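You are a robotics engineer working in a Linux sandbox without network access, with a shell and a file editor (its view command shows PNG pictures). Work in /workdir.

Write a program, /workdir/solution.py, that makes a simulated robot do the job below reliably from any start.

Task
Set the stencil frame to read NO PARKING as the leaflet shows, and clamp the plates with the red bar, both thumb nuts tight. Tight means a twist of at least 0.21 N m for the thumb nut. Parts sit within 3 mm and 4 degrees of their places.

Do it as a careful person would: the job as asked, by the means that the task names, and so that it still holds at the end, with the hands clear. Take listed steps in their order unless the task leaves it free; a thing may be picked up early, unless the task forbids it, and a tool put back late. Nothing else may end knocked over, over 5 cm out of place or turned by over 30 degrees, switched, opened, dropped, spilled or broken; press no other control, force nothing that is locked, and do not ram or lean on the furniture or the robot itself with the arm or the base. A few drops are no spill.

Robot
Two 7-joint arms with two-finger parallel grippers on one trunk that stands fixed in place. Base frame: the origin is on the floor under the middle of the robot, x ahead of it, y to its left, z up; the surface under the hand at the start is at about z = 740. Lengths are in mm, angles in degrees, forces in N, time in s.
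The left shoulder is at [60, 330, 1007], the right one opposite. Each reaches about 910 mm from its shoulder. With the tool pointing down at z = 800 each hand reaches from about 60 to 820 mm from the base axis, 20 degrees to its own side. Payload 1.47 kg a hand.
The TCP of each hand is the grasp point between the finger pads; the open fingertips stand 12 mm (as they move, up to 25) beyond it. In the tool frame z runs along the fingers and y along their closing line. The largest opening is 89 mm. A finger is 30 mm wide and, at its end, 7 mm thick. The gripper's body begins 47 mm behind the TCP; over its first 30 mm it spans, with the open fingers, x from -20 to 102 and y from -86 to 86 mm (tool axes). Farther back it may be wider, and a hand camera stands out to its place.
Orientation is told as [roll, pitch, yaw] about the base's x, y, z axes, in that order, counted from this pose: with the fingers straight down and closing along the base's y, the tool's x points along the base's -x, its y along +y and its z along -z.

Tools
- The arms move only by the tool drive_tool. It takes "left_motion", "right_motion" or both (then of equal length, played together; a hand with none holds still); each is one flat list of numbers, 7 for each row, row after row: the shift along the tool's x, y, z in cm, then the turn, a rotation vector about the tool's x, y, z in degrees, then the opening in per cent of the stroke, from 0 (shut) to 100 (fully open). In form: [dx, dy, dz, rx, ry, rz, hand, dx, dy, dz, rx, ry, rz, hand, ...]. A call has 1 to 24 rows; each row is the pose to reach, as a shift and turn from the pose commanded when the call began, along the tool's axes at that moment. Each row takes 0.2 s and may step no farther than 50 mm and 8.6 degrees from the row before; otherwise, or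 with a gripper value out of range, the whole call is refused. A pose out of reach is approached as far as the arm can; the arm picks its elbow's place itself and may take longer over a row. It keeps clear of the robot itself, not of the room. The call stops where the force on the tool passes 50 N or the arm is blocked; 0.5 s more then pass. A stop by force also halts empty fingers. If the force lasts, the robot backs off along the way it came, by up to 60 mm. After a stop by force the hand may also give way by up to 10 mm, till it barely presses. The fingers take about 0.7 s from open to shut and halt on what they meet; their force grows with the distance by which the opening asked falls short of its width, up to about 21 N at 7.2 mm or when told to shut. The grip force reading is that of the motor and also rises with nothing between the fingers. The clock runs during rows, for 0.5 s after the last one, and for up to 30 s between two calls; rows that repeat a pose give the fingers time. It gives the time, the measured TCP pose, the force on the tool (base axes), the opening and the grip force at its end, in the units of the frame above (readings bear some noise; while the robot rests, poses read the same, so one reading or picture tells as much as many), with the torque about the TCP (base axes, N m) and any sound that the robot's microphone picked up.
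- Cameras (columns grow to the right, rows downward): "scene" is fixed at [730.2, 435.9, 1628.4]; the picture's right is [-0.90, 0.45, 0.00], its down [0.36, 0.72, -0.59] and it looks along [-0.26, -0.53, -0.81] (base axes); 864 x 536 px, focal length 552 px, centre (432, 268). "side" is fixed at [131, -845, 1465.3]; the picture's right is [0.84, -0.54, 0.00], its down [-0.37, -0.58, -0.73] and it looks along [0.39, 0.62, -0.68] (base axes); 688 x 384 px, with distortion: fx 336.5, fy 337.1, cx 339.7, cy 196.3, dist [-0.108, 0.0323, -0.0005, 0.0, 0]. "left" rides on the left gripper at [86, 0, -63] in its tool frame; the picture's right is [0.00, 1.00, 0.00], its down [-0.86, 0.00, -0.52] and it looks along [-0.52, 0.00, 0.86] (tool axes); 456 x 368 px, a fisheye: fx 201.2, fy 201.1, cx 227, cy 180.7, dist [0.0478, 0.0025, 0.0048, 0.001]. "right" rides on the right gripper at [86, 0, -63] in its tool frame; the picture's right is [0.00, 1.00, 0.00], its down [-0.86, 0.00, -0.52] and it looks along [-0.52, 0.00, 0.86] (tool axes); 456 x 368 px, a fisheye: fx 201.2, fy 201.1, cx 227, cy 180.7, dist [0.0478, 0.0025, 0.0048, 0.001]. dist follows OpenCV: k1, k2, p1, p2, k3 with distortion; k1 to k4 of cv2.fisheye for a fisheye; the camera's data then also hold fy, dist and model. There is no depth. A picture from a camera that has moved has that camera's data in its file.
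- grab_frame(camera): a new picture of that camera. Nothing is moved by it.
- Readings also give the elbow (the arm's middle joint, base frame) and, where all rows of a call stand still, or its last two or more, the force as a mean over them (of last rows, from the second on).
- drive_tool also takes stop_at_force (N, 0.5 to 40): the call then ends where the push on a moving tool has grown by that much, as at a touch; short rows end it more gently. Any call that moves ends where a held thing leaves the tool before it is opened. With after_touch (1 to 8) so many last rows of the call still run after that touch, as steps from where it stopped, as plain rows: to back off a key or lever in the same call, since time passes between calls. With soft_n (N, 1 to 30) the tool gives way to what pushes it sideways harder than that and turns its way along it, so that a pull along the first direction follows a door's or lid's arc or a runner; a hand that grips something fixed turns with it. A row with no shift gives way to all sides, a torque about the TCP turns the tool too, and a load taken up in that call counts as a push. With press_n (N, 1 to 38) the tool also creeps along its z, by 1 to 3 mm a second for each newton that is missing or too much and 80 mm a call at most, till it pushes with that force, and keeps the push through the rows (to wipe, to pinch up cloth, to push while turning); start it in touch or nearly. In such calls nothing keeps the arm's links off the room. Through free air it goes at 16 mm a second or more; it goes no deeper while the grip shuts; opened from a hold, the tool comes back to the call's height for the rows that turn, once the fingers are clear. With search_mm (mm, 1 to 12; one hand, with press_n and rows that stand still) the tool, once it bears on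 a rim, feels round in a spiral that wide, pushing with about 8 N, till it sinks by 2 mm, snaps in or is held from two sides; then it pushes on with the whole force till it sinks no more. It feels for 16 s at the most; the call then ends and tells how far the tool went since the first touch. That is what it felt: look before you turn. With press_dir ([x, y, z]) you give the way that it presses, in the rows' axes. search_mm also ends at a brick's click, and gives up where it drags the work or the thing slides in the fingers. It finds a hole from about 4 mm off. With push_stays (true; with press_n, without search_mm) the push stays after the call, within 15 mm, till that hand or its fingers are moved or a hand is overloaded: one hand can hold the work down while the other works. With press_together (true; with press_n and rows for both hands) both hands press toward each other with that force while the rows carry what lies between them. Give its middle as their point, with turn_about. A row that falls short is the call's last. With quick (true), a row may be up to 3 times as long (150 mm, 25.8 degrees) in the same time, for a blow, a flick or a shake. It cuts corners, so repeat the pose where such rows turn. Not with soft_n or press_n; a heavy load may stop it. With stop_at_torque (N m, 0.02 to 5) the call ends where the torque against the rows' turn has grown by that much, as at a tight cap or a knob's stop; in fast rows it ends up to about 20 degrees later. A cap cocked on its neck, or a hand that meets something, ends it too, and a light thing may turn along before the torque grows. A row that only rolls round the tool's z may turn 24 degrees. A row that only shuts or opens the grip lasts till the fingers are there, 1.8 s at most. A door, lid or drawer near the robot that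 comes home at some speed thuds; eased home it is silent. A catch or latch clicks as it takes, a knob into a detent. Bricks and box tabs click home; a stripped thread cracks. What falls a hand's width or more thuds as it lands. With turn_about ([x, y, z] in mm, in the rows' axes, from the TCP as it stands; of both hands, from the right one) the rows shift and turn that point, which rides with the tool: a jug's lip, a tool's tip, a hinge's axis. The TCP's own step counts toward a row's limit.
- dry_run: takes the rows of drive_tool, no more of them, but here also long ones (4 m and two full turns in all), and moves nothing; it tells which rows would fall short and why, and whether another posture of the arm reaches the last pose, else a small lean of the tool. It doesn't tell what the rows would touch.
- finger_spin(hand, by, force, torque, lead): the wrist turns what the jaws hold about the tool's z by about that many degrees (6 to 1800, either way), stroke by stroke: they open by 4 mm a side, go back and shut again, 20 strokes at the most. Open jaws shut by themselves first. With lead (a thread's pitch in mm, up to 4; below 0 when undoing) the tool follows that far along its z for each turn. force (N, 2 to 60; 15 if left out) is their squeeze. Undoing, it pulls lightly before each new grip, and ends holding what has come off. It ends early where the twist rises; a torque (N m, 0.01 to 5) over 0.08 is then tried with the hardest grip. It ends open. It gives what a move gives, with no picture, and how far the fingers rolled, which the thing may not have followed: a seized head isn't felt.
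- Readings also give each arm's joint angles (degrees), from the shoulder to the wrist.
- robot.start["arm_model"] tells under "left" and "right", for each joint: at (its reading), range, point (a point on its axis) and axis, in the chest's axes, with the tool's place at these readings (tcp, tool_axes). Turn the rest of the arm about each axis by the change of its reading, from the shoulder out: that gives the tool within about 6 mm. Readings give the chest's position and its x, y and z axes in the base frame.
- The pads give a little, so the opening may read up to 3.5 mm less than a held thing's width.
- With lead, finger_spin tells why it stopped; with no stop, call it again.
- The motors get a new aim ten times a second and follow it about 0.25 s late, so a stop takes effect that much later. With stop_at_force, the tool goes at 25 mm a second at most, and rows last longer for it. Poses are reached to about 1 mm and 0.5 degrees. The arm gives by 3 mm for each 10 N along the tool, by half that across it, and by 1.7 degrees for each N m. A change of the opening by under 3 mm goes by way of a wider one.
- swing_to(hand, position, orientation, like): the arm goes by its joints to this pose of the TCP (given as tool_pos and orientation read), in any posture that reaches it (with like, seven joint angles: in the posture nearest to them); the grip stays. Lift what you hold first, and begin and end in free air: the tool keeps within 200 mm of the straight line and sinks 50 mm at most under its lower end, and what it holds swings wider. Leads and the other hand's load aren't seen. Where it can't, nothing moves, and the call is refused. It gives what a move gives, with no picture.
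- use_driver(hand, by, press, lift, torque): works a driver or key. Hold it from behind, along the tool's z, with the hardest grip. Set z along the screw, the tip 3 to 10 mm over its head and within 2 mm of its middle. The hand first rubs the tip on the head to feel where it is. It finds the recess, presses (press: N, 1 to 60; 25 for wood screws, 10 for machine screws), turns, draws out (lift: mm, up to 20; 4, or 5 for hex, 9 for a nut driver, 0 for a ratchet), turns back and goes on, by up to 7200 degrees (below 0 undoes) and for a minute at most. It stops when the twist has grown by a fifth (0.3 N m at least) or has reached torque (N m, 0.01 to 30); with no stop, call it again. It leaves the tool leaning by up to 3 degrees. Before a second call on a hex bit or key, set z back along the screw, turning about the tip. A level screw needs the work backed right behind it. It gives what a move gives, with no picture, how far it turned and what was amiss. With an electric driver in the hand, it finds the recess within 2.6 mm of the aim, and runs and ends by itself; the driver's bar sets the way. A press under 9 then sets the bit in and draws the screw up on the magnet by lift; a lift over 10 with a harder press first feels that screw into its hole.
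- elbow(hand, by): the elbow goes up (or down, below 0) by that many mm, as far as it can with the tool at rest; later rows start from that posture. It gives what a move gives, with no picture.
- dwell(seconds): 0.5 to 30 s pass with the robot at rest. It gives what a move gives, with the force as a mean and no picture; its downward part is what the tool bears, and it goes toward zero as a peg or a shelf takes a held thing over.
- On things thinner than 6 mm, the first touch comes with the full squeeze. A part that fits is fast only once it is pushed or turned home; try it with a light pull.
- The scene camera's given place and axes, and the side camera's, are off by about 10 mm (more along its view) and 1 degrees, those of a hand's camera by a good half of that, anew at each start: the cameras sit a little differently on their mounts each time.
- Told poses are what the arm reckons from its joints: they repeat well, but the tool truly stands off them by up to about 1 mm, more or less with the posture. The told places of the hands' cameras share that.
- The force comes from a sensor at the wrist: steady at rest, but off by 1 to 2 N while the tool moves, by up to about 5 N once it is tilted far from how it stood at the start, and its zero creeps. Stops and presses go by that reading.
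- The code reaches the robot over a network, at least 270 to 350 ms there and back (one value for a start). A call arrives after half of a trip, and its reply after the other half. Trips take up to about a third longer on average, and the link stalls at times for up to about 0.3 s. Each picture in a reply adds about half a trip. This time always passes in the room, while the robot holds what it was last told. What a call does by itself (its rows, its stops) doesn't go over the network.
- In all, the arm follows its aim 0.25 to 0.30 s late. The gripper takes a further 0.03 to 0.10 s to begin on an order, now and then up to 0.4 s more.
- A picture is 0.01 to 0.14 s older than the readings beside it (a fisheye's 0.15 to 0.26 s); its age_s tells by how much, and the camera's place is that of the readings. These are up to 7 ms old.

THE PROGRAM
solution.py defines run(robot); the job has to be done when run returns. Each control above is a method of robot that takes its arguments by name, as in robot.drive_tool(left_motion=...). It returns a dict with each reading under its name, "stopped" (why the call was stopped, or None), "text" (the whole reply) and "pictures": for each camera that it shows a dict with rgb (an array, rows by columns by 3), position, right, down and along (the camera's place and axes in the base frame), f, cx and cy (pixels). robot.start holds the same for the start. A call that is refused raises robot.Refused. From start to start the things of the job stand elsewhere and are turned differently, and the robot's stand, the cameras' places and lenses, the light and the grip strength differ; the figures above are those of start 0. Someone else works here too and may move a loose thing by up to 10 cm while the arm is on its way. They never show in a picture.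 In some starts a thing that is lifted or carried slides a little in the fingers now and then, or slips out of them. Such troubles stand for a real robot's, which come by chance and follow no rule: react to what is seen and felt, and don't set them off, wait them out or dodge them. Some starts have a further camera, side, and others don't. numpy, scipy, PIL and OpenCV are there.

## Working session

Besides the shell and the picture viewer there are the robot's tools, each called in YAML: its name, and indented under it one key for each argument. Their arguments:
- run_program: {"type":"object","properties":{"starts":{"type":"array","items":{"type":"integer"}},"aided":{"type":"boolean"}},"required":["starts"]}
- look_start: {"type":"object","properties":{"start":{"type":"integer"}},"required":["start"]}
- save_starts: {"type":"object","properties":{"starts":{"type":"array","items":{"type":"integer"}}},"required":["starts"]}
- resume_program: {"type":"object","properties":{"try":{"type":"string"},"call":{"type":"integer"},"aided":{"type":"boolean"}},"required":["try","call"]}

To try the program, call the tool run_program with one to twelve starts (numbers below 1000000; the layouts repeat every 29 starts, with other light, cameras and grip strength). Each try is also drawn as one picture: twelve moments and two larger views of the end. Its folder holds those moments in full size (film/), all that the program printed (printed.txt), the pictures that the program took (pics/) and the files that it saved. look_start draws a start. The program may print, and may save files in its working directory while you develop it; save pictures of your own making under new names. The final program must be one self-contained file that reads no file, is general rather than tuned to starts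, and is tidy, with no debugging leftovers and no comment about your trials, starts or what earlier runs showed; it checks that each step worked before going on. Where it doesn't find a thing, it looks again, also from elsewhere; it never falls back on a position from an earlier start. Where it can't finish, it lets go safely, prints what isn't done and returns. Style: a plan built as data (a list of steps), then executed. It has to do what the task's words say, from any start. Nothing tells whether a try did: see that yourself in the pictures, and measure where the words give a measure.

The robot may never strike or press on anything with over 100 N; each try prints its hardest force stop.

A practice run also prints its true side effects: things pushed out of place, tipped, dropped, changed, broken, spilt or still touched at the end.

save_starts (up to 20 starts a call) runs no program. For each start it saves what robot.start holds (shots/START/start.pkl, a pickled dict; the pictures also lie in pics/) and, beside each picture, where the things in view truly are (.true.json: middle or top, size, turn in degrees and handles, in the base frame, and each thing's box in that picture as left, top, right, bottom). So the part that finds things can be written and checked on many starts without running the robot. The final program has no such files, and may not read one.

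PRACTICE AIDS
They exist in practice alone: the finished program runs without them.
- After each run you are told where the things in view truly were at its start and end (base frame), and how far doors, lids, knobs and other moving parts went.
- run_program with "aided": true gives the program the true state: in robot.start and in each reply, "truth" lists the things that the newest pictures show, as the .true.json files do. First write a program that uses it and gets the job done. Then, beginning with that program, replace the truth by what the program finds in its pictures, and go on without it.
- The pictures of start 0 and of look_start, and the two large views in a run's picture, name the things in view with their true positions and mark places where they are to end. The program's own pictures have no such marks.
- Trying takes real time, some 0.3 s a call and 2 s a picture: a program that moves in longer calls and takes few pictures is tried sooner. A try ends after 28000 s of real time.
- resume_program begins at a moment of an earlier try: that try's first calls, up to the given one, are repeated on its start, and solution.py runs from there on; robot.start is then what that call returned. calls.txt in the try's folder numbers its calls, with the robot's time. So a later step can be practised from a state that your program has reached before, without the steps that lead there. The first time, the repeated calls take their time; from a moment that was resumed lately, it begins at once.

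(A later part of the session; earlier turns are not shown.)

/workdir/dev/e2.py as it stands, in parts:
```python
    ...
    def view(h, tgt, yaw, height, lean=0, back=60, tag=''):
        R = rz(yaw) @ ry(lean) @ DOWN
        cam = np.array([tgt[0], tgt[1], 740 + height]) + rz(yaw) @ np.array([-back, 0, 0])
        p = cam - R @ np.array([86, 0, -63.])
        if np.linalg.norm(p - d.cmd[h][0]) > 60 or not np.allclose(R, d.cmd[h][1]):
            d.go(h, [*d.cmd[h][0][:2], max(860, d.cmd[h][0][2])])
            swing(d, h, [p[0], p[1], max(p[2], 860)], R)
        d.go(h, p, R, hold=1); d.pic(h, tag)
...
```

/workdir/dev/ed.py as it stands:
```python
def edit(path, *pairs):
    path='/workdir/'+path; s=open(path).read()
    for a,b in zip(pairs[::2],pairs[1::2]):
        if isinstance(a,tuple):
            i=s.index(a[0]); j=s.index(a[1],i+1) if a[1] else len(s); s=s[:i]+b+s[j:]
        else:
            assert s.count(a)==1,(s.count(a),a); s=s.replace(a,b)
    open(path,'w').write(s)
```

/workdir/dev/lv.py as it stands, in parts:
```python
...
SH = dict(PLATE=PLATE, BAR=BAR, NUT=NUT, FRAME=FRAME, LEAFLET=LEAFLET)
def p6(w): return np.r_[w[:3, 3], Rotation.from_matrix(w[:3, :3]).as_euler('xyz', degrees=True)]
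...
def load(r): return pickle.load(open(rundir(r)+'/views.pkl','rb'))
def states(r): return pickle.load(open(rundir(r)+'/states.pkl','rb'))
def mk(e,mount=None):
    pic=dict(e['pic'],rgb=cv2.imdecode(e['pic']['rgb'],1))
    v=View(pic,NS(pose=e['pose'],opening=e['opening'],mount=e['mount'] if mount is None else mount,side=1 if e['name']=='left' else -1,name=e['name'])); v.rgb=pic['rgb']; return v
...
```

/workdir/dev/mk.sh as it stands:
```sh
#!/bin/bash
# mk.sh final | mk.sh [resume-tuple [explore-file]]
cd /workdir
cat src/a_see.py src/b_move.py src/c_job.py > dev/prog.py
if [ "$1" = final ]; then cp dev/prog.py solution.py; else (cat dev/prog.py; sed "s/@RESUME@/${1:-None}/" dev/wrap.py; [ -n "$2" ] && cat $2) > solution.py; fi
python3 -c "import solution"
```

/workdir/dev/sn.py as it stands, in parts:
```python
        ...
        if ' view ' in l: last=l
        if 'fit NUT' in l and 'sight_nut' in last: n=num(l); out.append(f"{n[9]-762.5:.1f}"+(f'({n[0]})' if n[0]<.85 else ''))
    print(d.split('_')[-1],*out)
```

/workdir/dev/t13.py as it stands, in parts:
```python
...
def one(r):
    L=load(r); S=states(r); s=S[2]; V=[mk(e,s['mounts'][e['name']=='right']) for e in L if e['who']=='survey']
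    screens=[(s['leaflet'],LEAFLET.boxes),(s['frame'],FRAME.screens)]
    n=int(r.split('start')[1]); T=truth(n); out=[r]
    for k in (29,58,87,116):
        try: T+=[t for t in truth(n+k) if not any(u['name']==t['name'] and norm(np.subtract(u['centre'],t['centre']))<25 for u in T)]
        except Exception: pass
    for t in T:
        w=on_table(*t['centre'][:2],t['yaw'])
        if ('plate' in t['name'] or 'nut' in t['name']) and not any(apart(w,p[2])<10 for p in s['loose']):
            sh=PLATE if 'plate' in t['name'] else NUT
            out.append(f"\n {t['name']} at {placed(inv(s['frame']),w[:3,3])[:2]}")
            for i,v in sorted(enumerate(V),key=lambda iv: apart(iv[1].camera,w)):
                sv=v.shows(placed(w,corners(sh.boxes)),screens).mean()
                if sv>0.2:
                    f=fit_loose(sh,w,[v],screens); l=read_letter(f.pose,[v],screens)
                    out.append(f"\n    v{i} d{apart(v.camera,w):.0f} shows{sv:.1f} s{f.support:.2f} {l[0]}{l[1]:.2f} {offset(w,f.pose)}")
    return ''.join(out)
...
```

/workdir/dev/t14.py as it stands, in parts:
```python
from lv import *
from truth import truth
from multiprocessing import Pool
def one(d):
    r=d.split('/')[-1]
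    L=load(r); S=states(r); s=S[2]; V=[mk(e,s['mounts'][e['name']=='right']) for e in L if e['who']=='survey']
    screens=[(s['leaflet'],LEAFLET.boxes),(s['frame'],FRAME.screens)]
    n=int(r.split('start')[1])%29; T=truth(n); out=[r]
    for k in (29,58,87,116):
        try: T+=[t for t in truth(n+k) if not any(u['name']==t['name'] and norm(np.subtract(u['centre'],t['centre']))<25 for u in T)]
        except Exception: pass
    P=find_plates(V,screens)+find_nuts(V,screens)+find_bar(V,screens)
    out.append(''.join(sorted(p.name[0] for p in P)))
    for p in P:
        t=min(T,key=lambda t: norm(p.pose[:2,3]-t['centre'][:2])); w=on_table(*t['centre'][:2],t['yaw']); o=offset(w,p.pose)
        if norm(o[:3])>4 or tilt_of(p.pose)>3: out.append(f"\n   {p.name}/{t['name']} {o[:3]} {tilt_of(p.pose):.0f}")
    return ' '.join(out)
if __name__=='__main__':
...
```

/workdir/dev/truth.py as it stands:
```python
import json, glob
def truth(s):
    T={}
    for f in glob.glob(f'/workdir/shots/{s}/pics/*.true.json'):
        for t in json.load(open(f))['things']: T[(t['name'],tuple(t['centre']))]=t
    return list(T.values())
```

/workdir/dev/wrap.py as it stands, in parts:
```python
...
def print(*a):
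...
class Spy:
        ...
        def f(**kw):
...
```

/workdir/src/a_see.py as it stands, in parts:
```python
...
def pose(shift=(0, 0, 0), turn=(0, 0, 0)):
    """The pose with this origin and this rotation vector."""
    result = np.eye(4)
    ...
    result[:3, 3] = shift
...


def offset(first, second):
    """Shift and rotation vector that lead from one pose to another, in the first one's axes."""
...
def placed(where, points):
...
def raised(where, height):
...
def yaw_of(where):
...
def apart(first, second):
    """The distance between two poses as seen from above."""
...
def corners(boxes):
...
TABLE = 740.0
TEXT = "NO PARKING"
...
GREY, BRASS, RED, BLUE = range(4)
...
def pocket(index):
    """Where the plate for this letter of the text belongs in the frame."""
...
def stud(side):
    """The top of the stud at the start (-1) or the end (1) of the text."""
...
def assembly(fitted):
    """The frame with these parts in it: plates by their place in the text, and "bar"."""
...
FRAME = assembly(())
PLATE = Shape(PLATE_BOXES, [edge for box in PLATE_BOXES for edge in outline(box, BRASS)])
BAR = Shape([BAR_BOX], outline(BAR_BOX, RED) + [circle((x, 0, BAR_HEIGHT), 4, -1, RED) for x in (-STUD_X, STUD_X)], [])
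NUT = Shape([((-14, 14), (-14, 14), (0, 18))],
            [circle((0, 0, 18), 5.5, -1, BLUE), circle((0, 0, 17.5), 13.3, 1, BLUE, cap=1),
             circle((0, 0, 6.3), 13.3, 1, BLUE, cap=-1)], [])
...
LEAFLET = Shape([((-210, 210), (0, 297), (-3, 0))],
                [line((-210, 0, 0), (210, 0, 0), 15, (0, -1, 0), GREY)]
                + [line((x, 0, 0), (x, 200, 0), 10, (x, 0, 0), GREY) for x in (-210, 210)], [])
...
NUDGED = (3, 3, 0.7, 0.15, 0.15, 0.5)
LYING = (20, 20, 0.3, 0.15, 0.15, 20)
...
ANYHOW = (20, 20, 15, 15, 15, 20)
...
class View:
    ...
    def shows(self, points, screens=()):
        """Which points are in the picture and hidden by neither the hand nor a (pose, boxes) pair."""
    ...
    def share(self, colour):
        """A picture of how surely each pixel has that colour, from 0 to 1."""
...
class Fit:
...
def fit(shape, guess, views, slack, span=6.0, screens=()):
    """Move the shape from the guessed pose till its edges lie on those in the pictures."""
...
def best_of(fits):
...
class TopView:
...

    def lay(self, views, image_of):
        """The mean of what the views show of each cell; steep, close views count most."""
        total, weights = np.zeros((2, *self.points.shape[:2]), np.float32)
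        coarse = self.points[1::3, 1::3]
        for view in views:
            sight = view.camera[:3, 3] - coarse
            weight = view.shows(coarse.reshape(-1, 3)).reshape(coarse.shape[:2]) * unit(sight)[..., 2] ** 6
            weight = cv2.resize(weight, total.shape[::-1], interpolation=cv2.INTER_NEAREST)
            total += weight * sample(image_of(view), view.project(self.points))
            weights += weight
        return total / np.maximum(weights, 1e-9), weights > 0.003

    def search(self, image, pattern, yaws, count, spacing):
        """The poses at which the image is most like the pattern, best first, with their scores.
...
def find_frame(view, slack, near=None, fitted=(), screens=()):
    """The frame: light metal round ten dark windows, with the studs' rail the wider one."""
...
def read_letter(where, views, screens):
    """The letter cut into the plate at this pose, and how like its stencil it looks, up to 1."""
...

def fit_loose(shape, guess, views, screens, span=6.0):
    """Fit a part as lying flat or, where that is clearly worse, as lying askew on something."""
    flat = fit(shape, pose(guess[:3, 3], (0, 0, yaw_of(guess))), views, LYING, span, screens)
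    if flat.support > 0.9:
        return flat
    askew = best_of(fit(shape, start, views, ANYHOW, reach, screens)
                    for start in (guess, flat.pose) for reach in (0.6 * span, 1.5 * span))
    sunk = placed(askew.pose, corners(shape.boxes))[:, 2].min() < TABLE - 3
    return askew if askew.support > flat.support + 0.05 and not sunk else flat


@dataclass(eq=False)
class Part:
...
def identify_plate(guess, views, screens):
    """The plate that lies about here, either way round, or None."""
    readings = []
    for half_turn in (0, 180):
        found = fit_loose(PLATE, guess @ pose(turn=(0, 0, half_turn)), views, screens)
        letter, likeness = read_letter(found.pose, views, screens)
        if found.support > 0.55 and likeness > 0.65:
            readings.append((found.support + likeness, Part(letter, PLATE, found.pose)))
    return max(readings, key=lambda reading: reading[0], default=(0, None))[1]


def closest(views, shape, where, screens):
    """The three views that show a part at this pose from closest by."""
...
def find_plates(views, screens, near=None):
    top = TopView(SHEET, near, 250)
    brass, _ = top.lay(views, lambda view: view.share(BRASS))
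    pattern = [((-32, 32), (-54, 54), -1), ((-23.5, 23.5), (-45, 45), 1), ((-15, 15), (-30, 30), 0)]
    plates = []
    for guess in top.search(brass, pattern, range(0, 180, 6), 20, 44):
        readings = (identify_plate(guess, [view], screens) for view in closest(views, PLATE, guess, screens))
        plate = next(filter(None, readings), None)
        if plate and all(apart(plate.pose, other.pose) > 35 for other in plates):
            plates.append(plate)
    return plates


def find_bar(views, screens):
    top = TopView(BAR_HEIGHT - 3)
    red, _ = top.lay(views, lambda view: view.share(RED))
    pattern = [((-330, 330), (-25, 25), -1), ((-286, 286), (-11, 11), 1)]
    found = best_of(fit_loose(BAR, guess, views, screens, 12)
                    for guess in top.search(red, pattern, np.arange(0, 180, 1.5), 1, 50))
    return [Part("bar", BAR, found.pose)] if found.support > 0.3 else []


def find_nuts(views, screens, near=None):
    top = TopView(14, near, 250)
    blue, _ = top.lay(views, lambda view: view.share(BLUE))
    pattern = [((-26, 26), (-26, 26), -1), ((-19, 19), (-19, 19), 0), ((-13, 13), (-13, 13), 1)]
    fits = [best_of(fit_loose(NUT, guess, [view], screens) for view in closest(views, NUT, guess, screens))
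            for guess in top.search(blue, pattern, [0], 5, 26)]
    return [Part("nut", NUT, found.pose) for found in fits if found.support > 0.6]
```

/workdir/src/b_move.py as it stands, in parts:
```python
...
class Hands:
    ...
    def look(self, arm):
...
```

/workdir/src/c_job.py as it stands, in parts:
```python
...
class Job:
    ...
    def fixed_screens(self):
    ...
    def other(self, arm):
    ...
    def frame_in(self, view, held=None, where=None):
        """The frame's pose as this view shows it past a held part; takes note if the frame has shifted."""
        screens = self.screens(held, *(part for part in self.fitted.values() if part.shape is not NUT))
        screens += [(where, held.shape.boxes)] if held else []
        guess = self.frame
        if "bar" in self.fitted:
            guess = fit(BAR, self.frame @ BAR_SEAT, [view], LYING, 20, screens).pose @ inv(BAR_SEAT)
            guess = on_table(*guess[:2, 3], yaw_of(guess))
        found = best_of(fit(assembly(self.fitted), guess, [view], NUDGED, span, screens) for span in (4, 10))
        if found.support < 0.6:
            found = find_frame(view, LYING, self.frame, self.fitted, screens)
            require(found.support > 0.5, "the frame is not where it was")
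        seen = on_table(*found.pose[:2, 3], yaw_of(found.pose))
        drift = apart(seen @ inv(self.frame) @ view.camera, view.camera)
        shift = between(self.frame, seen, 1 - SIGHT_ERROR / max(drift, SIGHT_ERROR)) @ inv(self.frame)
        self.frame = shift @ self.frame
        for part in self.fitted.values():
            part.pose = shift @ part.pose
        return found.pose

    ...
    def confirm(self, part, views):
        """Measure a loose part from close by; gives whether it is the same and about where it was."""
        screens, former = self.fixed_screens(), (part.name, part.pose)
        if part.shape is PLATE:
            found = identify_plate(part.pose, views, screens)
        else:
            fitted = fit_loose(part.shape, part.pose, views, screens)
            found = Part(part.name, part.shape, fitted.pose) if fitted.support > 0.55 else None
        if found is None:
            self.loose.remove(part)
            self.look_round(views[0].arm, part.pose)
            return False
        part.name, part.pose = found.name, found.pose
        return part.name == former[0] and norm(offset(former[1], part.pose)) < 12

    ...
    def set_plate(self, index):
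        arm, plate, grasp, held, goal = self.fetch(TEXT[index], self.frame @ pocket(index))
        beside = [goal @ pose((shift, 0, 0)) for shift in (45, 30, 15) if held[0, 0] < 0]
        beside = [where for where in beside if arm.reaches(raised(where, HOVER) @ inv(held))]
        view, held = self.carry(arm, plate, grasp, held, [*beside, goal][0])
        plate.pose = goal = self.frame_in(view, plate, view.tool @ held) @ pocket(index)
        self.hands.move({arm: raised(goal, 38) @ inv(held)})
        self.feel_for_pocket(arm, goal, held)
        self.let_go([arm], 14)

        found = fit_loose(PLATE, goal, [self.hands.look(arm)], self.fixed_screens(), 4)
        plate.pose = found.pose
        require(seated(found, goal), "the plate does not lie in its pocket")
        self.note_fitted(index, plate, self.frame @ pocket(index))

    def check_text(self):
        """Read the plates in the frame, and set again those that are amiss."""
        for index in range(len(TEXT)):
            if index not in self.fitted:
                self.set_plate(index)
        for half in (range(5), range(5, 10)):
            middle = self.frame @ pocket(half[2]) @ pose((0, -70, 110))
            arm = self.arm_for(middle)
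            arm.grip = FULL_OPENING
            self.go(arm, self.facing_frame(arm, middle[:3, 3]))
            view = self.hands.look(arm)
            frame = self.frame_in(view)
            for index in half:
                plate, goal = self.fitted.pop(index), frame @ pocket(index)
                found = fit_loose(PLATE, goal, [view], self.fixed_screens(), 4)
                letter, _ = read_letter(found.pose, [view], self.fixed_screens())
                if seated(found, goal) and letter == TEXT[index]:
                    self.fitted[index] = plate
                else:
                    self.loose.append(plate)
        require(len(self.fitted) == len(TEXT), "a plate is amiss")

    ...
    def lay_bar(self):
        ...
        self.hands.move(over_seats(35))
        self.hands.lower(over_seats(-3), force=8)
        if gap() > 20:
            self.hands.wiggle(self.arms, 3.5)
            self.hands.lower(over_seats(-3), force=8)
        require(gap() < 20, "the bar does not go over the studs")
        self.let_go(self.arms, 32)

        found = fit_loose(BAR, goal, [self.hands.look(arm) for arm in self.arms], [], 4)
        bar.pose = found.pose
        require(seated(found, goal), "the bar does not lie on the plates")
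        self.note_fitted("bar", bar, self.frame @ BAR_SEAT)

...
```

View /workdir/v/a.png

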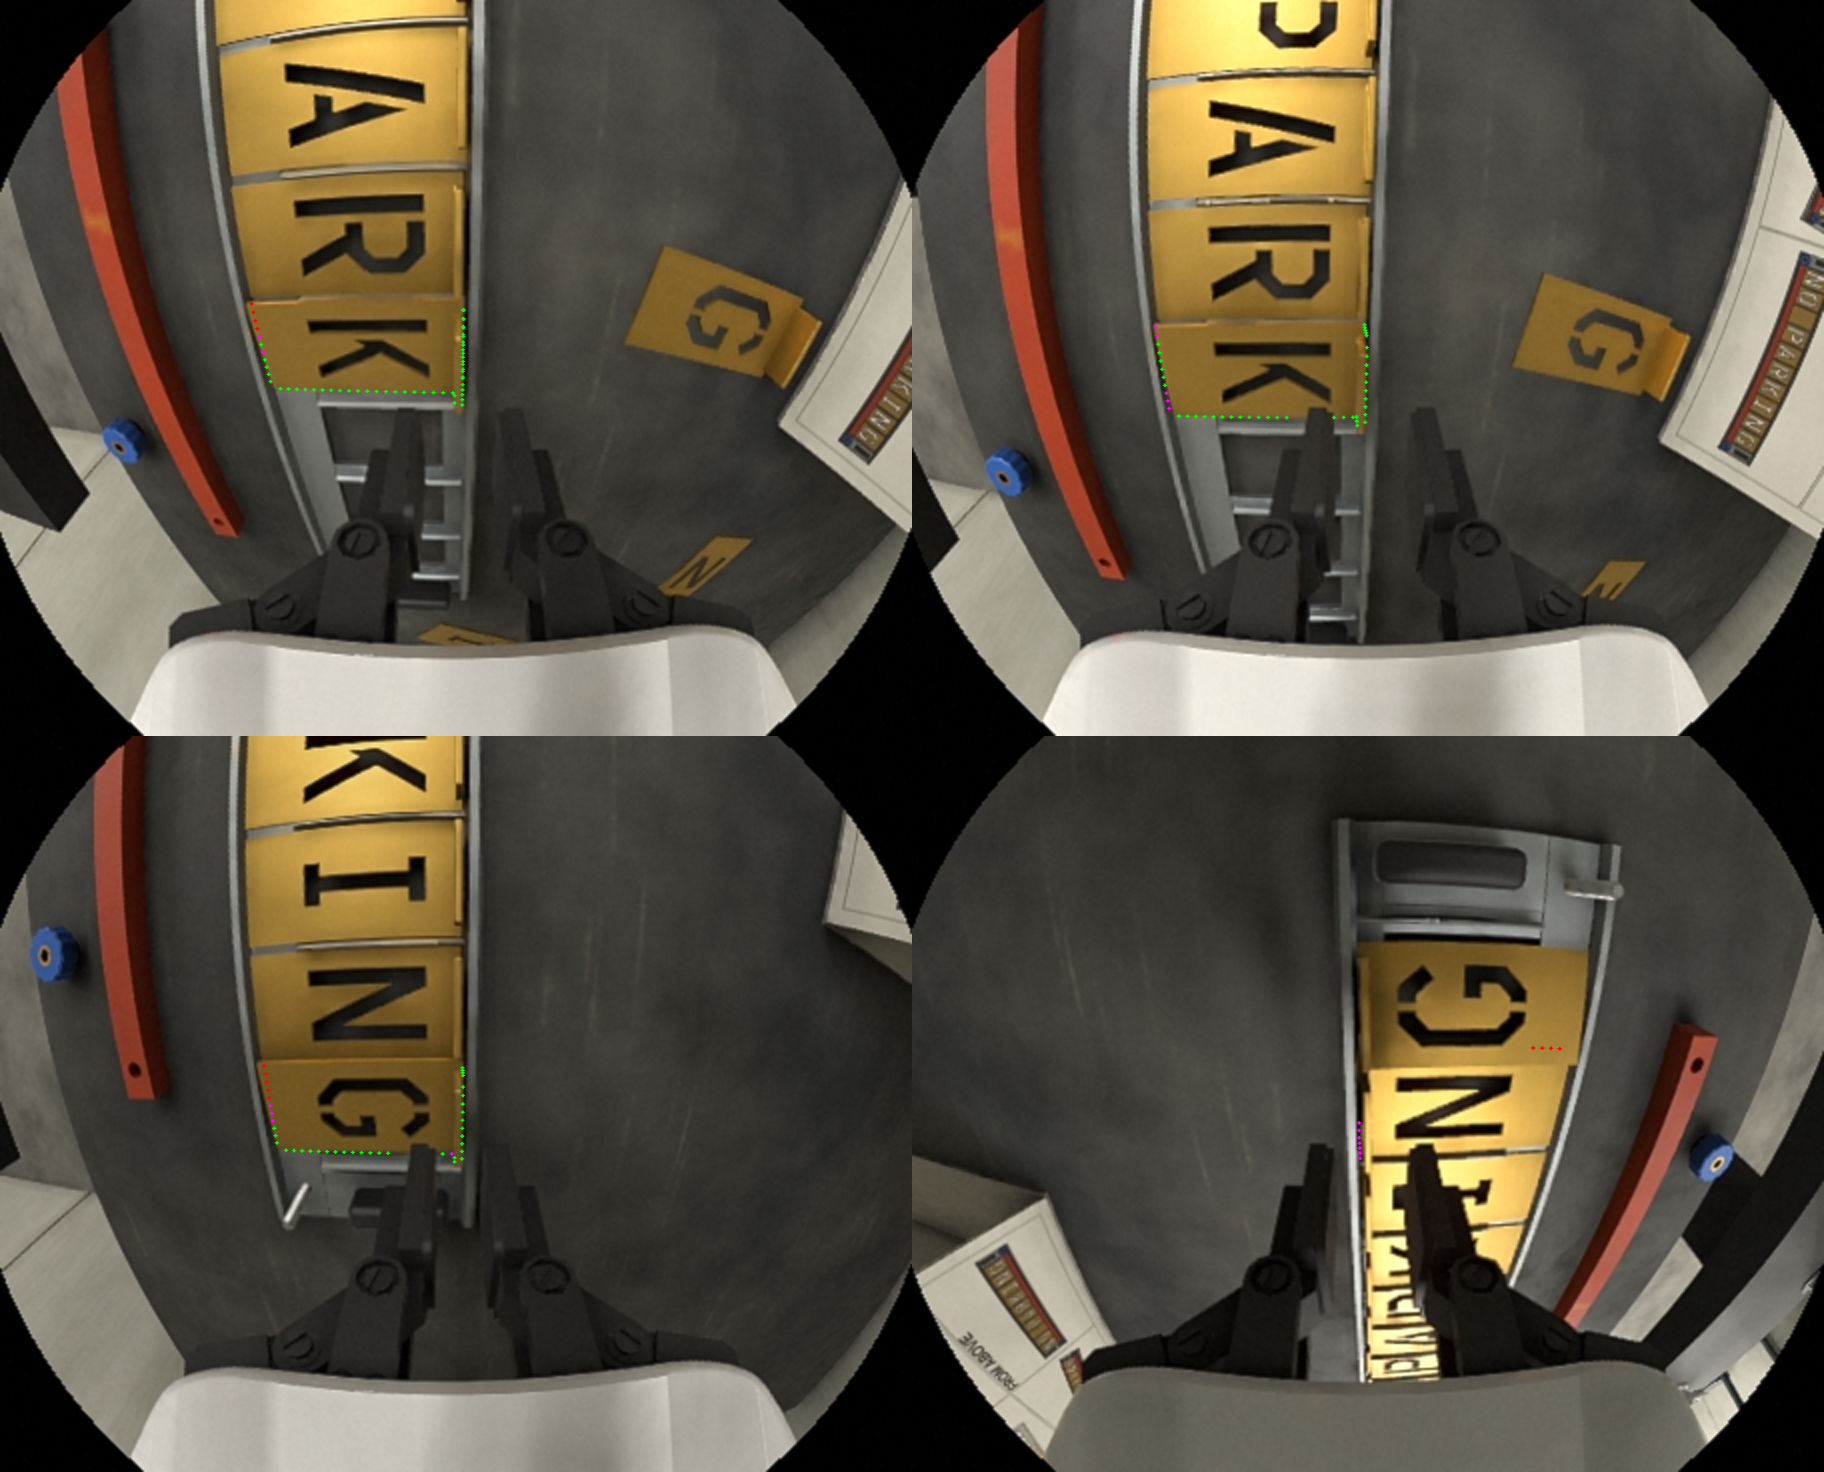

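```bash
cd /workdir/dev && python3 - <<'E'
from ed import edit
edit('src/a_see.py',
("def fit_loose(","@dataclass(eq=False)"),
'''def fit_anyhow(shape, guess, views, screens):
    return best_of(fit(shape, guess, views, ANYHOW, span, screens) for span in (2.5, 5, 9))


def loose_fits(shape, guess, views, screens, span=6.0):
    """Fits of a loose part: as lying flat and, less readily believed, as lying askew on something."""
    flat = fit(shape, pose(guess[:3, 3], (0, 0, yaw_of(guess))), views, LYING, span, screens)
    askew = [fit_anyhow(shape, start, views, screens) for start in (guess, flat.pose) if flat.support < 0.93]
    return [flat] + [Fit(found.pose, found.support - 0.1) for found in askew
                     if placed(found.pose, corners(shape.boxes))[:, 2].min() > TABLE - 3]


''',
("        found = fit_loose(PLATE, guess @ pose(turn","    return max(readings"),
'''        for found in loose_fits(PLATE, guess @ pose(turn=(0, 0, half_turn)), views, screens):
            letter, likeness = read_letter(found.pose, views, screens)
            if found.support > 0.55 and likeness > 0.65:
                readings.append((found.support + likeness, Part(letter, PLATE, found.pose)))
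''',
"def lay(self, views, image_of):","def lay(self, views, image_of, screens=()):",
"weight = view.shows(coarse.reshape(-1, 3)).reshape","weight = view.shows(coarse.reshape(-1, 3), screens).reshape",
"top.lay(views, lambda view: view.share(BRASS))","top.lay(views, lambda view: view.share(BRASS), screens)",
("    found = best_of(fit_loose(BAR","    return [Part(\"bar\""),
'''    found = best_of(found for guess in top.search(red, pattern, np.arange(0, 180, 1.5), 1, 50)
                    for found in loose_fits(BAR, guess, views, screens, 12))
''',
("    fits = [best_of(fit_loose(NUT","    return [Part(\"nut\""),
'''    fits = [best_of(found for view in closest(views, NUT, guess, screens)
                    for found in loose_fits(NUT, guess, [view], screens))
            for guess in top.search(blue, pattern, [0], 5, 26)]
''')
edit('src/c_job.py',
"fitted = fit_loose(part.shape, part.pose, views, screens)","fitted = best_of(loose_fits(part.shape, part.pose, views, screens))",
"fit_loose(PLATE, goal, [self.hands.look(arm)], self.fixed_screens(), 4)","fit_anyhow(PLATE, goal, [self.hands.look(arm)], self.fixed_screens())",
"fit_loose(PLATE, goal, [view], self.fixed_screens(), 4)","fit_anyhow(PLATE, goal, [view], self.fixed_screens())",
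"fit_loose(BAR, goal, [self.hands.look(arm) for arm in self.arms], [], 4)","fit(BAR, goal, [self.hands.look(arm) for arm in self.arms], LYING, 4)",
'''            found = find_frame(view, LYING, self.frame, self.fitted, screens)
''','''            found = max(found, find_frame(view, LYING, self.frame, self.fitted, screens),
                        key=lambda other: other.support - apart(other.pose, self.frame) / 500)
''')
E
./mk.sh; cat > t21.py <<'E'
from lv import *
from multiprocessing import Pool
import time
def one(d):
    r=d.split('/')[-1]; L=load(r); S=states(r); F=S[2]['frame']; out=[]
    base=[(S[2]['leaflet'],LEAFLET.boxes),(F,FRAME.screens)]
    for i,e in enumerate(L):
        n=max(k for k in S if S[k]['calls']<e['call'])
        if e['who']=='set_plate' and n<12: idx=[n-2]; fitted=range(n-2); G=F
        elif e['who']=='check_text': idx=range(5) if e['name']=='left' else range(5,10); fitted=range(10); G=fit(assembly(fitted),F,[mk(e)],NUDGED,4).pose
        else: continue
        v=mk(e)
        for k in idx:
            scr=base+[(F@pocket(j),PLATE.boxes) for j in fitted if j!=k]
            c=fit_anyhow(PLATE,G@pocket(k),[v],scr); l=read_letter(c.pose,[v],scr)
            out.append((f'{r[2:]}:{i}',e['who'],np.r_[c.support,offset(G@pocket(k),c.pose),l[1]*(l[0]==TEXT[k])]))
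    return out
if __name__=='__main__':
    r='015_start5'; L=load(r); S=states(r); F=S[2]['frame']
    for i in (32,33,38,39,63,66,67,73,74,75,80,81,82,83):
        idx=6 if i<60 else 9; v=mk(L[i]); scr=[(S[2]['leaflet'],LEAFLET.boxes),(F,FRAME.screens)]+[(F@pocket(k),PLATE.boxes) for k in range(idx)]; t=time.time()
        print(i,L[i]['who'],[(p.name,offset(F@pocket(idx),p.pose).round(1)) for p in find_plates([v],scr,F@pocket(idx)) if abs(offset(F,p.pose)[1])<60],round(time.time()-t,1))
    R=sum(Pool(2).map(one,sorted(glob.glob('/workdir/runs/01[145]*'))),[])
    for w in('set_plate','check_text'):
        A=np.array([r[2] for r in R if r[1]==w]); print(w,len(A)); print(np.percentile(np.abs(A),[2,50,90],axis=0))
        for n,ww,a in R:
            if ww==w and (np.any(np.abs(a[1:7])>(4,2.0,5,4,4.5,2.5)) or a[0]<.75 or a[-1]<.6): print(n,a)
E
python3 t21.py
```

```text
32 pick [('K', array([-3.2,  0.5,  4. , -0.2,  8.3, -0.3]))] 1.7
33 look_round [('K', array([-3.8, -0.3,  4.2,  1. , 10.1,  0.8]))] 1.7
38 pick [('K', array([-3. ,  0.3,  4.1, -0.2,  8.6,  0.2]))] 2.1
39 look_round [('K', array([-3.7, -0.3,  4.3,  0.9, 10.8,  0.4]))] 1.8
63 set_plate [('G', array([-2.1,  1. , -4.5, -0. ,  0. , -0.2]))] 1.1
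66 pick [('G', array([-7.3, -1.6,  2.1, -1.4,  9.7, -0.1]))] 1.2
67 look_round [('G', array([-5.4, -0.8,  5. ,  1.5, 13. ,  1.4]))] 1.6
73 seek [('G', array([-6.2, -0.6,  5. ,  2.1, 10.4,  3.1]))] 1.1
74 seek [('G', array([-2.6, -0.7,  3.3,  2.5,  7.1, -3.2]))] 0.8
75 seek [('G', array([-0.7,  0.2, 16.8,  6.4,  3.8,  0.1]))] 1.8
80 seek [('G', array([-5.9, -2.3,  9.5,  3.3,  9. , -0.3]))] 1.4
81 seek [('G', array([-7.7, -0.9,  4.6,  0.4,  9.8,  1.6]))] 1.5
82 seek [('G', array([-4.6, -2.5,  4.9,  3.2, 13.1, -1.2]))] 1.8
83 seek [('G', array([-2.1, -1.1,  3.8,  0.6,  3.3, -0.5]))] 0.7
set_plate 332
[[0.84 0.03 0.02 0.06 0.01 0.03 0.01 0.81]
 [0.99 0.72 0.53 1.48 0.58 0.89 0.39 0.95]
 [1.   2.28 1.27 3.11 1.52 3.53 1.04 0.98]]
1_start28:26 [  0.95   1.31  -0.26   5.27   0.94 -10.19  -0.66   0.95]
4_start13:48 [ 0.93  2.18 -0.05  0.28 -0.71  4.96 -0.51  0.82]
4_start4:15 [ 0.97  3.98  0.85  5.69  0.34 -8.71 -0.36  0.98]
4_start5:15 [ 0.95 -0.74 -2.71 -1.02 -0.14 -1.79 -0.06  0.97]
4_start5:36 [ 0.89 -3.03 -0.85  2.22  0.1   8.59 -1.37  0.97]
4_start6:53 [ 0.91  1.11  1.54  7.82  6.05  0.22 -1.55  0.53]
4_start8:31 [ 0.94  7.76  0.53  6.68  1.13 -8.64 -1.49  0.95]
4_start8:34 [ 1.    8.15  0.49  6.67  1.09 -8.61 -0.43  0.95]
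4_start8:39 [ 0.95  7.4  -0.69  5.4   0.49 -7.85 -0.47  0.95]
5_start15:43 [ 0.83  1.95  0.1   2.4   2.06  2.37 -2.9   0.92]
5_start18:15 [ 0.97 -0.83  1.33  3.73 -1.01 10.36 -1.29  0.98]
5_start18:34 [ 0.99 -0.36  1.7   3.03 -1.42  9.21 -1.38  0.97]
5_start18:43 [ 0.99 -1.08  1.74  3.38 -0.87  9.16 -0.82  0.97]
5_start18:49 [ 1.   -0.48  2.5   4.18 -0.45  9.72 -0.83  0.98]
5_start22:24 [ 0.94  2.26 -0.6   0.05 -1.08  4.57 -0.54  0.83]
5_start25:24 [ 1.    0.55  0.99  3.45 -0.97  9.78 -0.69  0.95]
5_start5:31 [ 0.98 -2.57  0.13  2.36 -1.36 10.11 -0.31  0.95]
5_start5:45 [ 0.99 -3.47  0.52  4.36  0.07  8.42 -0.53  0.96]
5_start5:48 [ 1.   -3.72  0.68  5.37  0.68  9.04  0.71  0.96]
5_start5:51 [ 0.99 -3.89 -0.06  5.1   0.57  9.45  0.63  0.97]
5_start5:57 [ 0.7  -4.28  0.47  5.44  0.78 11.33 -0.36  0.82]
5_start5:63 [ 0.69 -4.06  0.76  3.82 -0.28 11.44 -0.21  0.88]
check_text 350
[[0.86 0.   0.01 0.01 0.01 0.02 0.   0.75]
 [0.98 0.33 0.31 0.64 0.98 0.69 0.24 0.96]
 [1.   1.1  0.58 1.62 2.29 1.84 0.62 0.98]]
1_start14:58 [ 1.    0.07  0.3  -4.27 -4.15  2.31  0.32  0.87]
1_start24:40 [ 1.    1.91 -0.44  1.17  1.57  2.67 -1.67  0.  ]
1_start24:40 [ 0.  0. -0.  0. -0.  0.  0.  0.]
1_start24:40 [ 0.  0. -0.  0. -0.  0.  0.  0.]
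1_start24:40 [ 0.  0. -0.  0. -0.  0.  0.  0.]
1_start24:41 [ 0.  0. -0.  0. -0.  0.  0.  0.]
1_start24:41 [ 0.  0.  0.  0. -0.  0.  0.  0.]
1_start24:41 [ 0.  0. -0.  0. -0.  0.  0.  0.]
5_start5:65 [ 0.8  -5.86  0.01  5.74  2.38  8.3   1.27  0.96]
```

```bash
cd /workdir/dev && python3 - <<'E'
from lv import *
S=states('011_start24'); L=load('011_start24'); print(p6(S[2]['frame']),p6(S[12]['frame']),p6(S[2]['leaflet']),[ (e['name'],p6(e['pose'])) for e in L[40:42]])
for d in sorted(glob.glob('/workdir/runs/015*')):
    S=states(d.split('/')[-1])[2]; print(d[-7:],p6(inv(S['frame'])@S['leaflet']).round(0),end=' ')
E
python3 t14.py 015
```

```text
[382.38  -1.58 740.     0.     0.    91.93] [382.38  -1.58 740.     0.     0.    91.93] [697.68 -60.16 744.61  62.25  -0.24 -79.48] [('right', array([ 457.1, -126.3,  854.8,  179.9,    0.1,  172.3])), ('left', array([ 447.8,  127.4,  853.9,  179.8,    0.3, -172.7]))]
start15 [-84. 273.   3.  59.  -0. -14.] start16 [ 19. 281.   5.  60.   1.   3.] start18 [ 92. 266.  18.  61.  -5.  -3.] start19 [ -4. 247.   5.  60.  -0.   2.] start20 [-55. 294.   5.  60.  -0.  -1.] start22 [-11. 288.   5.  60.  -0.  -6.] start23 [ 36. 304.   4.  61.  -0.  10.] start25 [ 54. 281.   4.  61.  -0.   3.] start26 [-75. 263.   2.  60.   0.  -3.] _start5 [-84. 273.   4.  59.   1. -12.] _start6 [ 17. 251.   4.  61.   0.   5.] _start8 [-26. 292.   4.  60.   0.  10.] 015_start15  AGIKNNOPRbnn 
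   I/letter i plate [ 0.37 -0.34  0.79] 4
015_start16  AGIKNNOPRbnn
015_start18  AGIKNNOPRbnn 
   G/letter g plate [-4.26 -1.77 -0.03] 0
015_start19  AGIKNNOPRbnn
015_start20  AGIKNNOPRbnn
015_start22  AGIKNNOPRbnn 
   N/letter n plate [-0.17 -3.33 -0.18] 4
015_start23  AGIKNNOPRbnn
015_start25  AGIKNNOPRbnn 
   O/letter o plate [-1.36 -4.14 -0.02] 0
015_start26  AGIKNNOPRbnn
015_start5  AGIKNNOPRbnn 
   N/letter n plate [ 5.6   0.51 -0.03] 0
015_start6  AGIKNNOPRbnn
015_start8  AGIKNNOPRbnn
```

```bash
cd /workdir/dev && cat > t22.py <<'E'
from lv import *
from multiprocessing import Pool
def one(d):
    r=d.split('/')[-1]; L=load(r); S=states(r); out=[]
    if 14 not in S: return ''
    job=Job(NS(start=pickle.load(open('/workdir/shots/0/start.pkl','rb')))); s=S[14]; job.frame=S[2]['frame']; job.leaflet=s['leaflet']
    job.fitted={k:Part(t[0],SH[t[1]],t[2]) for k,t in s['fitted'].items()}
    for i,e in enumerate(L):
        if e['call']>s['calls'] and e['who'] in('carry','sight_nut','set_nut'):
            v=mk(e); ns=[f for f in e['fits'] if f[0]=='NUT']; side=np.sign(offset(job.frame,v.tool)[0])
            try:
                if e['who']=='carry': g=job.frame_in(v,Part('nut',NUT,ns[0][2]),ns[0][2])
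                else:
                    job.fitted['nut',side]=Part('nut',NUT,raised(job.frame@stud(side),-11)); g=job.frame_in(v)
                x,y,_=(g@stud(side))[:3,3]; t=''
                if e['who']!='carry': f=fit(NUT,pose((x,y,765)),[v],(0.3, 0.3, 10, 0.3, 0.3, 0.1)); t=f"{f.pose[2,3]-763:.1f}/{norm(f.pose[:2,3]-(x,y)):.1f}"+('' if f.support>.8 else f's{f.support:.2f}')
                out.append(e['name'][0]+t)
            except Trouble as t: out.append('FAIL')
    return r[2:].replace('_start',':')+' '+' '.join(out[:16])
if __name__=='__main__':
    for r in Pool(2).imap(one,sorted(glob.glob('/workdir/runs/01[45]*'))): r and print(r)
E
python3 t22.py
```

```text
4:1 l l4.6/0.2 l4.9/0.2 l2.3/0.2 l0.7/0.2 r r4.9/0.3 r4.8/0.2 r2.4/0.3 r-0.3/0.3 l0.8/0.2 l0.1/0.2 l-0.1/0.2 r-0.3/0.3 r-0.1/0.3 l0.0/0.3
4:11 l l4.8/0.1 l5.3/0.2 l2.5/0.1 l0.6/0.1 r r5.0/0.2 r4.7/0.2 r2.4/0.2 r-0.3/0.3 l0.9/0.1 l0.4/0.2 r-0.2/0.4 r-0.1/0.2 l0.3/0.2 l0.3/0.2
4:12 l l l5.4/0.2 l5.2/0.2 l2.6/0.3 l0.9/0.3 r r4.9/0.3 r4.5/0.4 r1.9/0.4 r-0.1/0.3 l0.9/0.2 l0.3/0.1 l0.6/0.1 r-0.4/0.3 r-0.2/0.4
4:13 l l4.7/0.0 l4.7/0.1 l2.2/0.1 l1.0/0.1 r r5.3/0.0 r5.5/0.0 r3.0/0.0 r0.4/0.0 l0.5/0.1 l0.2/0.4 l0.1/0.4 r0.3/0.1 r0.4/0.2 l0.3/0.4
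4:17 l l4.6/0.2 l4.9/0.1 l2.3/0.2 l0.9/0.2 r r5.0/1.0 r5.1/1.0 r2.5/1.1 r0.2/1.2 l0.8/0.1 l-0.5/0.4 r0.2/1.2 r0.4/1.2 l-0.1/0.3 l0.0/0.4
4:3 l l5.0/0.2 l5.1/0.1 l2.6/0.1 l0.9/0.3 r r5.1/0.3 r5.1/0.2 r2.6/0.2 r0.4/0.1 l1.1/0.6 l0.5/0.1 r0.4/0.2 r0.3/0.2 l0.6/0.1 l0.5/0.1
4:4 l l5.2/0.3 l5.2/0.3 l2.6/0.4 l0.7/0.3 r r5.1/0.2 r5.0/0.2 r2.6/0.2 r0.4/0.2 l1.0/0.3 l0.3/0.2 r0.2/0.1 r0.2/0.2 l0.3/0.3 l0.2/0.1
4:7 l l5.5/0.1 l5.4/0.1 l3.1/0.0 l0.6/0.0 r r5.1/0.1 r5.2/0.1 r3.0/0.4 r0.6/0.3 l0.4/0.0 l0.5/0.1 r0.6/0.1 r0.2/0.2 l0.7/0.1 l0.6/0.1
4:9 l l4.6/0.1 l4.6/0.1 l2.1/0.1 l0.7/0.1 r r5.0/0.2 r4.7/0.2 r2.3/0.1 r0.0/0.1 l0.8/0.2 l-0.2/0.2 r0.1/0.1 r-0.2/0.2 l-0.1/0.4 l-0.0/0.4
5:15 l l4.9/0.0 l4.9/0.1 l2.3/0.1 l0.4/0.0 r r5.2/0.1 r5.4/0.2 r3.0/0.3 r0.3/0.2 l0.6/0.2 l0.1/0.3 l0.0/0.3 r0.5/0.3 r0.3/0.3 l0.0/0.3
5:16 l l5.4/0.2 l5.4/0.1 l3.1/0.2 l0.6/0.2 r r5.1/0.2 FAIL r4.1/0.1 r3.9/0.0 r1.3/0.2 r0.5/0.2 l0.4/0.1 l0.4/0.1 r0.7/0.3 r0.1/0.3
5:18 l l4.9/0.1 l4.9/0.2 l2.5/0.1 l0.7/0.1 r r4.0/0.9 FAIL r4.0/0.4 r3.7/0.2 r0.8/0.1 r-0.2/0.2 l0.4/0.2 l0.0/0.1 r-0.3/0.1 r-0.3/0.2
5:19 l l5.1/0.1 l5.2/0.2 l2.9/0.1 l0.6/0.2 r r4.6/0.2 r4.7/0.2 r2.0/0.1 r-0.2/0.0 l0.7/0.2 l0.4/0.2 r-0.1/0.0 r-0.2/0.2 l0.5/0.2 l0.4/0.2
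5:20 l l5.0/0.2 l5.3/0.2 l2.6/0.1 l0.4/0.2 r r5.5/0.2 r5.2/0.2 r3.1/0.2 r0.7/0.4 l0.4/0.2 l0.3/0.2 r0.6/0.3 r0.4/0.3 l0.2/0.3 l0.4/0.2
5:22 l l4.9/0.1 l5.0/0.1 l2.6/0.1 l0.7/0.1 r r5.8/0.2 r5.7/0.1 r3.3/0.2 r0.9/0.2 l0.6/0.2 l0.1/0.2 l-0.0/0.3 r0.8/0.2 r0.8/0.1 l0.0/0.3
5:23 l l4.9/0.4 l5.1/0.4 l2.4/0.4 l0.8/0.3 r r5.0/0.3 r4.8/0.3 r2.3/0.2 r0.1/0.4 l0.6/0.5 l0.5/0.7 r0.1/0.4 r-0.0/0.1 r-0.0/0.2 r-0.0/0.1
5:25 l l5.3/0.2 l5.4/0.2 l2.5/0.2 l0.8/0.1 r r5.0/0.1 r4.2/0.1 r2.3/0.2 r0.2/0.3 l1.0/0.2 l0.4/0.2 l0.3/0.2 r-0.7/0.1 r-0.9/0.1 l0.3/0.2
5:26 l l5.1/0.2 l5.2/0.2 l2.7/0.1 l0.8/0.2 r r4.7/0.3 r5.1/0.2 r2.2/0.3 r-0.0/0.2 l0.6/0.2 l0.5/0.2 r-0.1/0.3 r-0.2/0.2 l0.5/0.2 l0.4/0.2
5:6 l l5.2/0.2 l5.2/0.1 l2.7/0.1 l0.8/0.1 r r5.1/0.3 r4.8/0.3 r2.3/0.2 r-0.2/0.4 l0.8/0.1 l0.4/0.1 r-0.0/0.3 r-0.1/0.2 l0.6/0.2 l0.3/0.1
5:8 l l4.9/0.1 l5.1/0.1 l2.7/0.3 l0.8/0.3 r r5.1/0.3 r5.3/0.5 r3.1/0.4 r0.5/0.5 l0.4/0.2 l0.2/0.3 r0.7/0.4 r0.7/0.4 l0.2/0.3 l0.2/0.3
```

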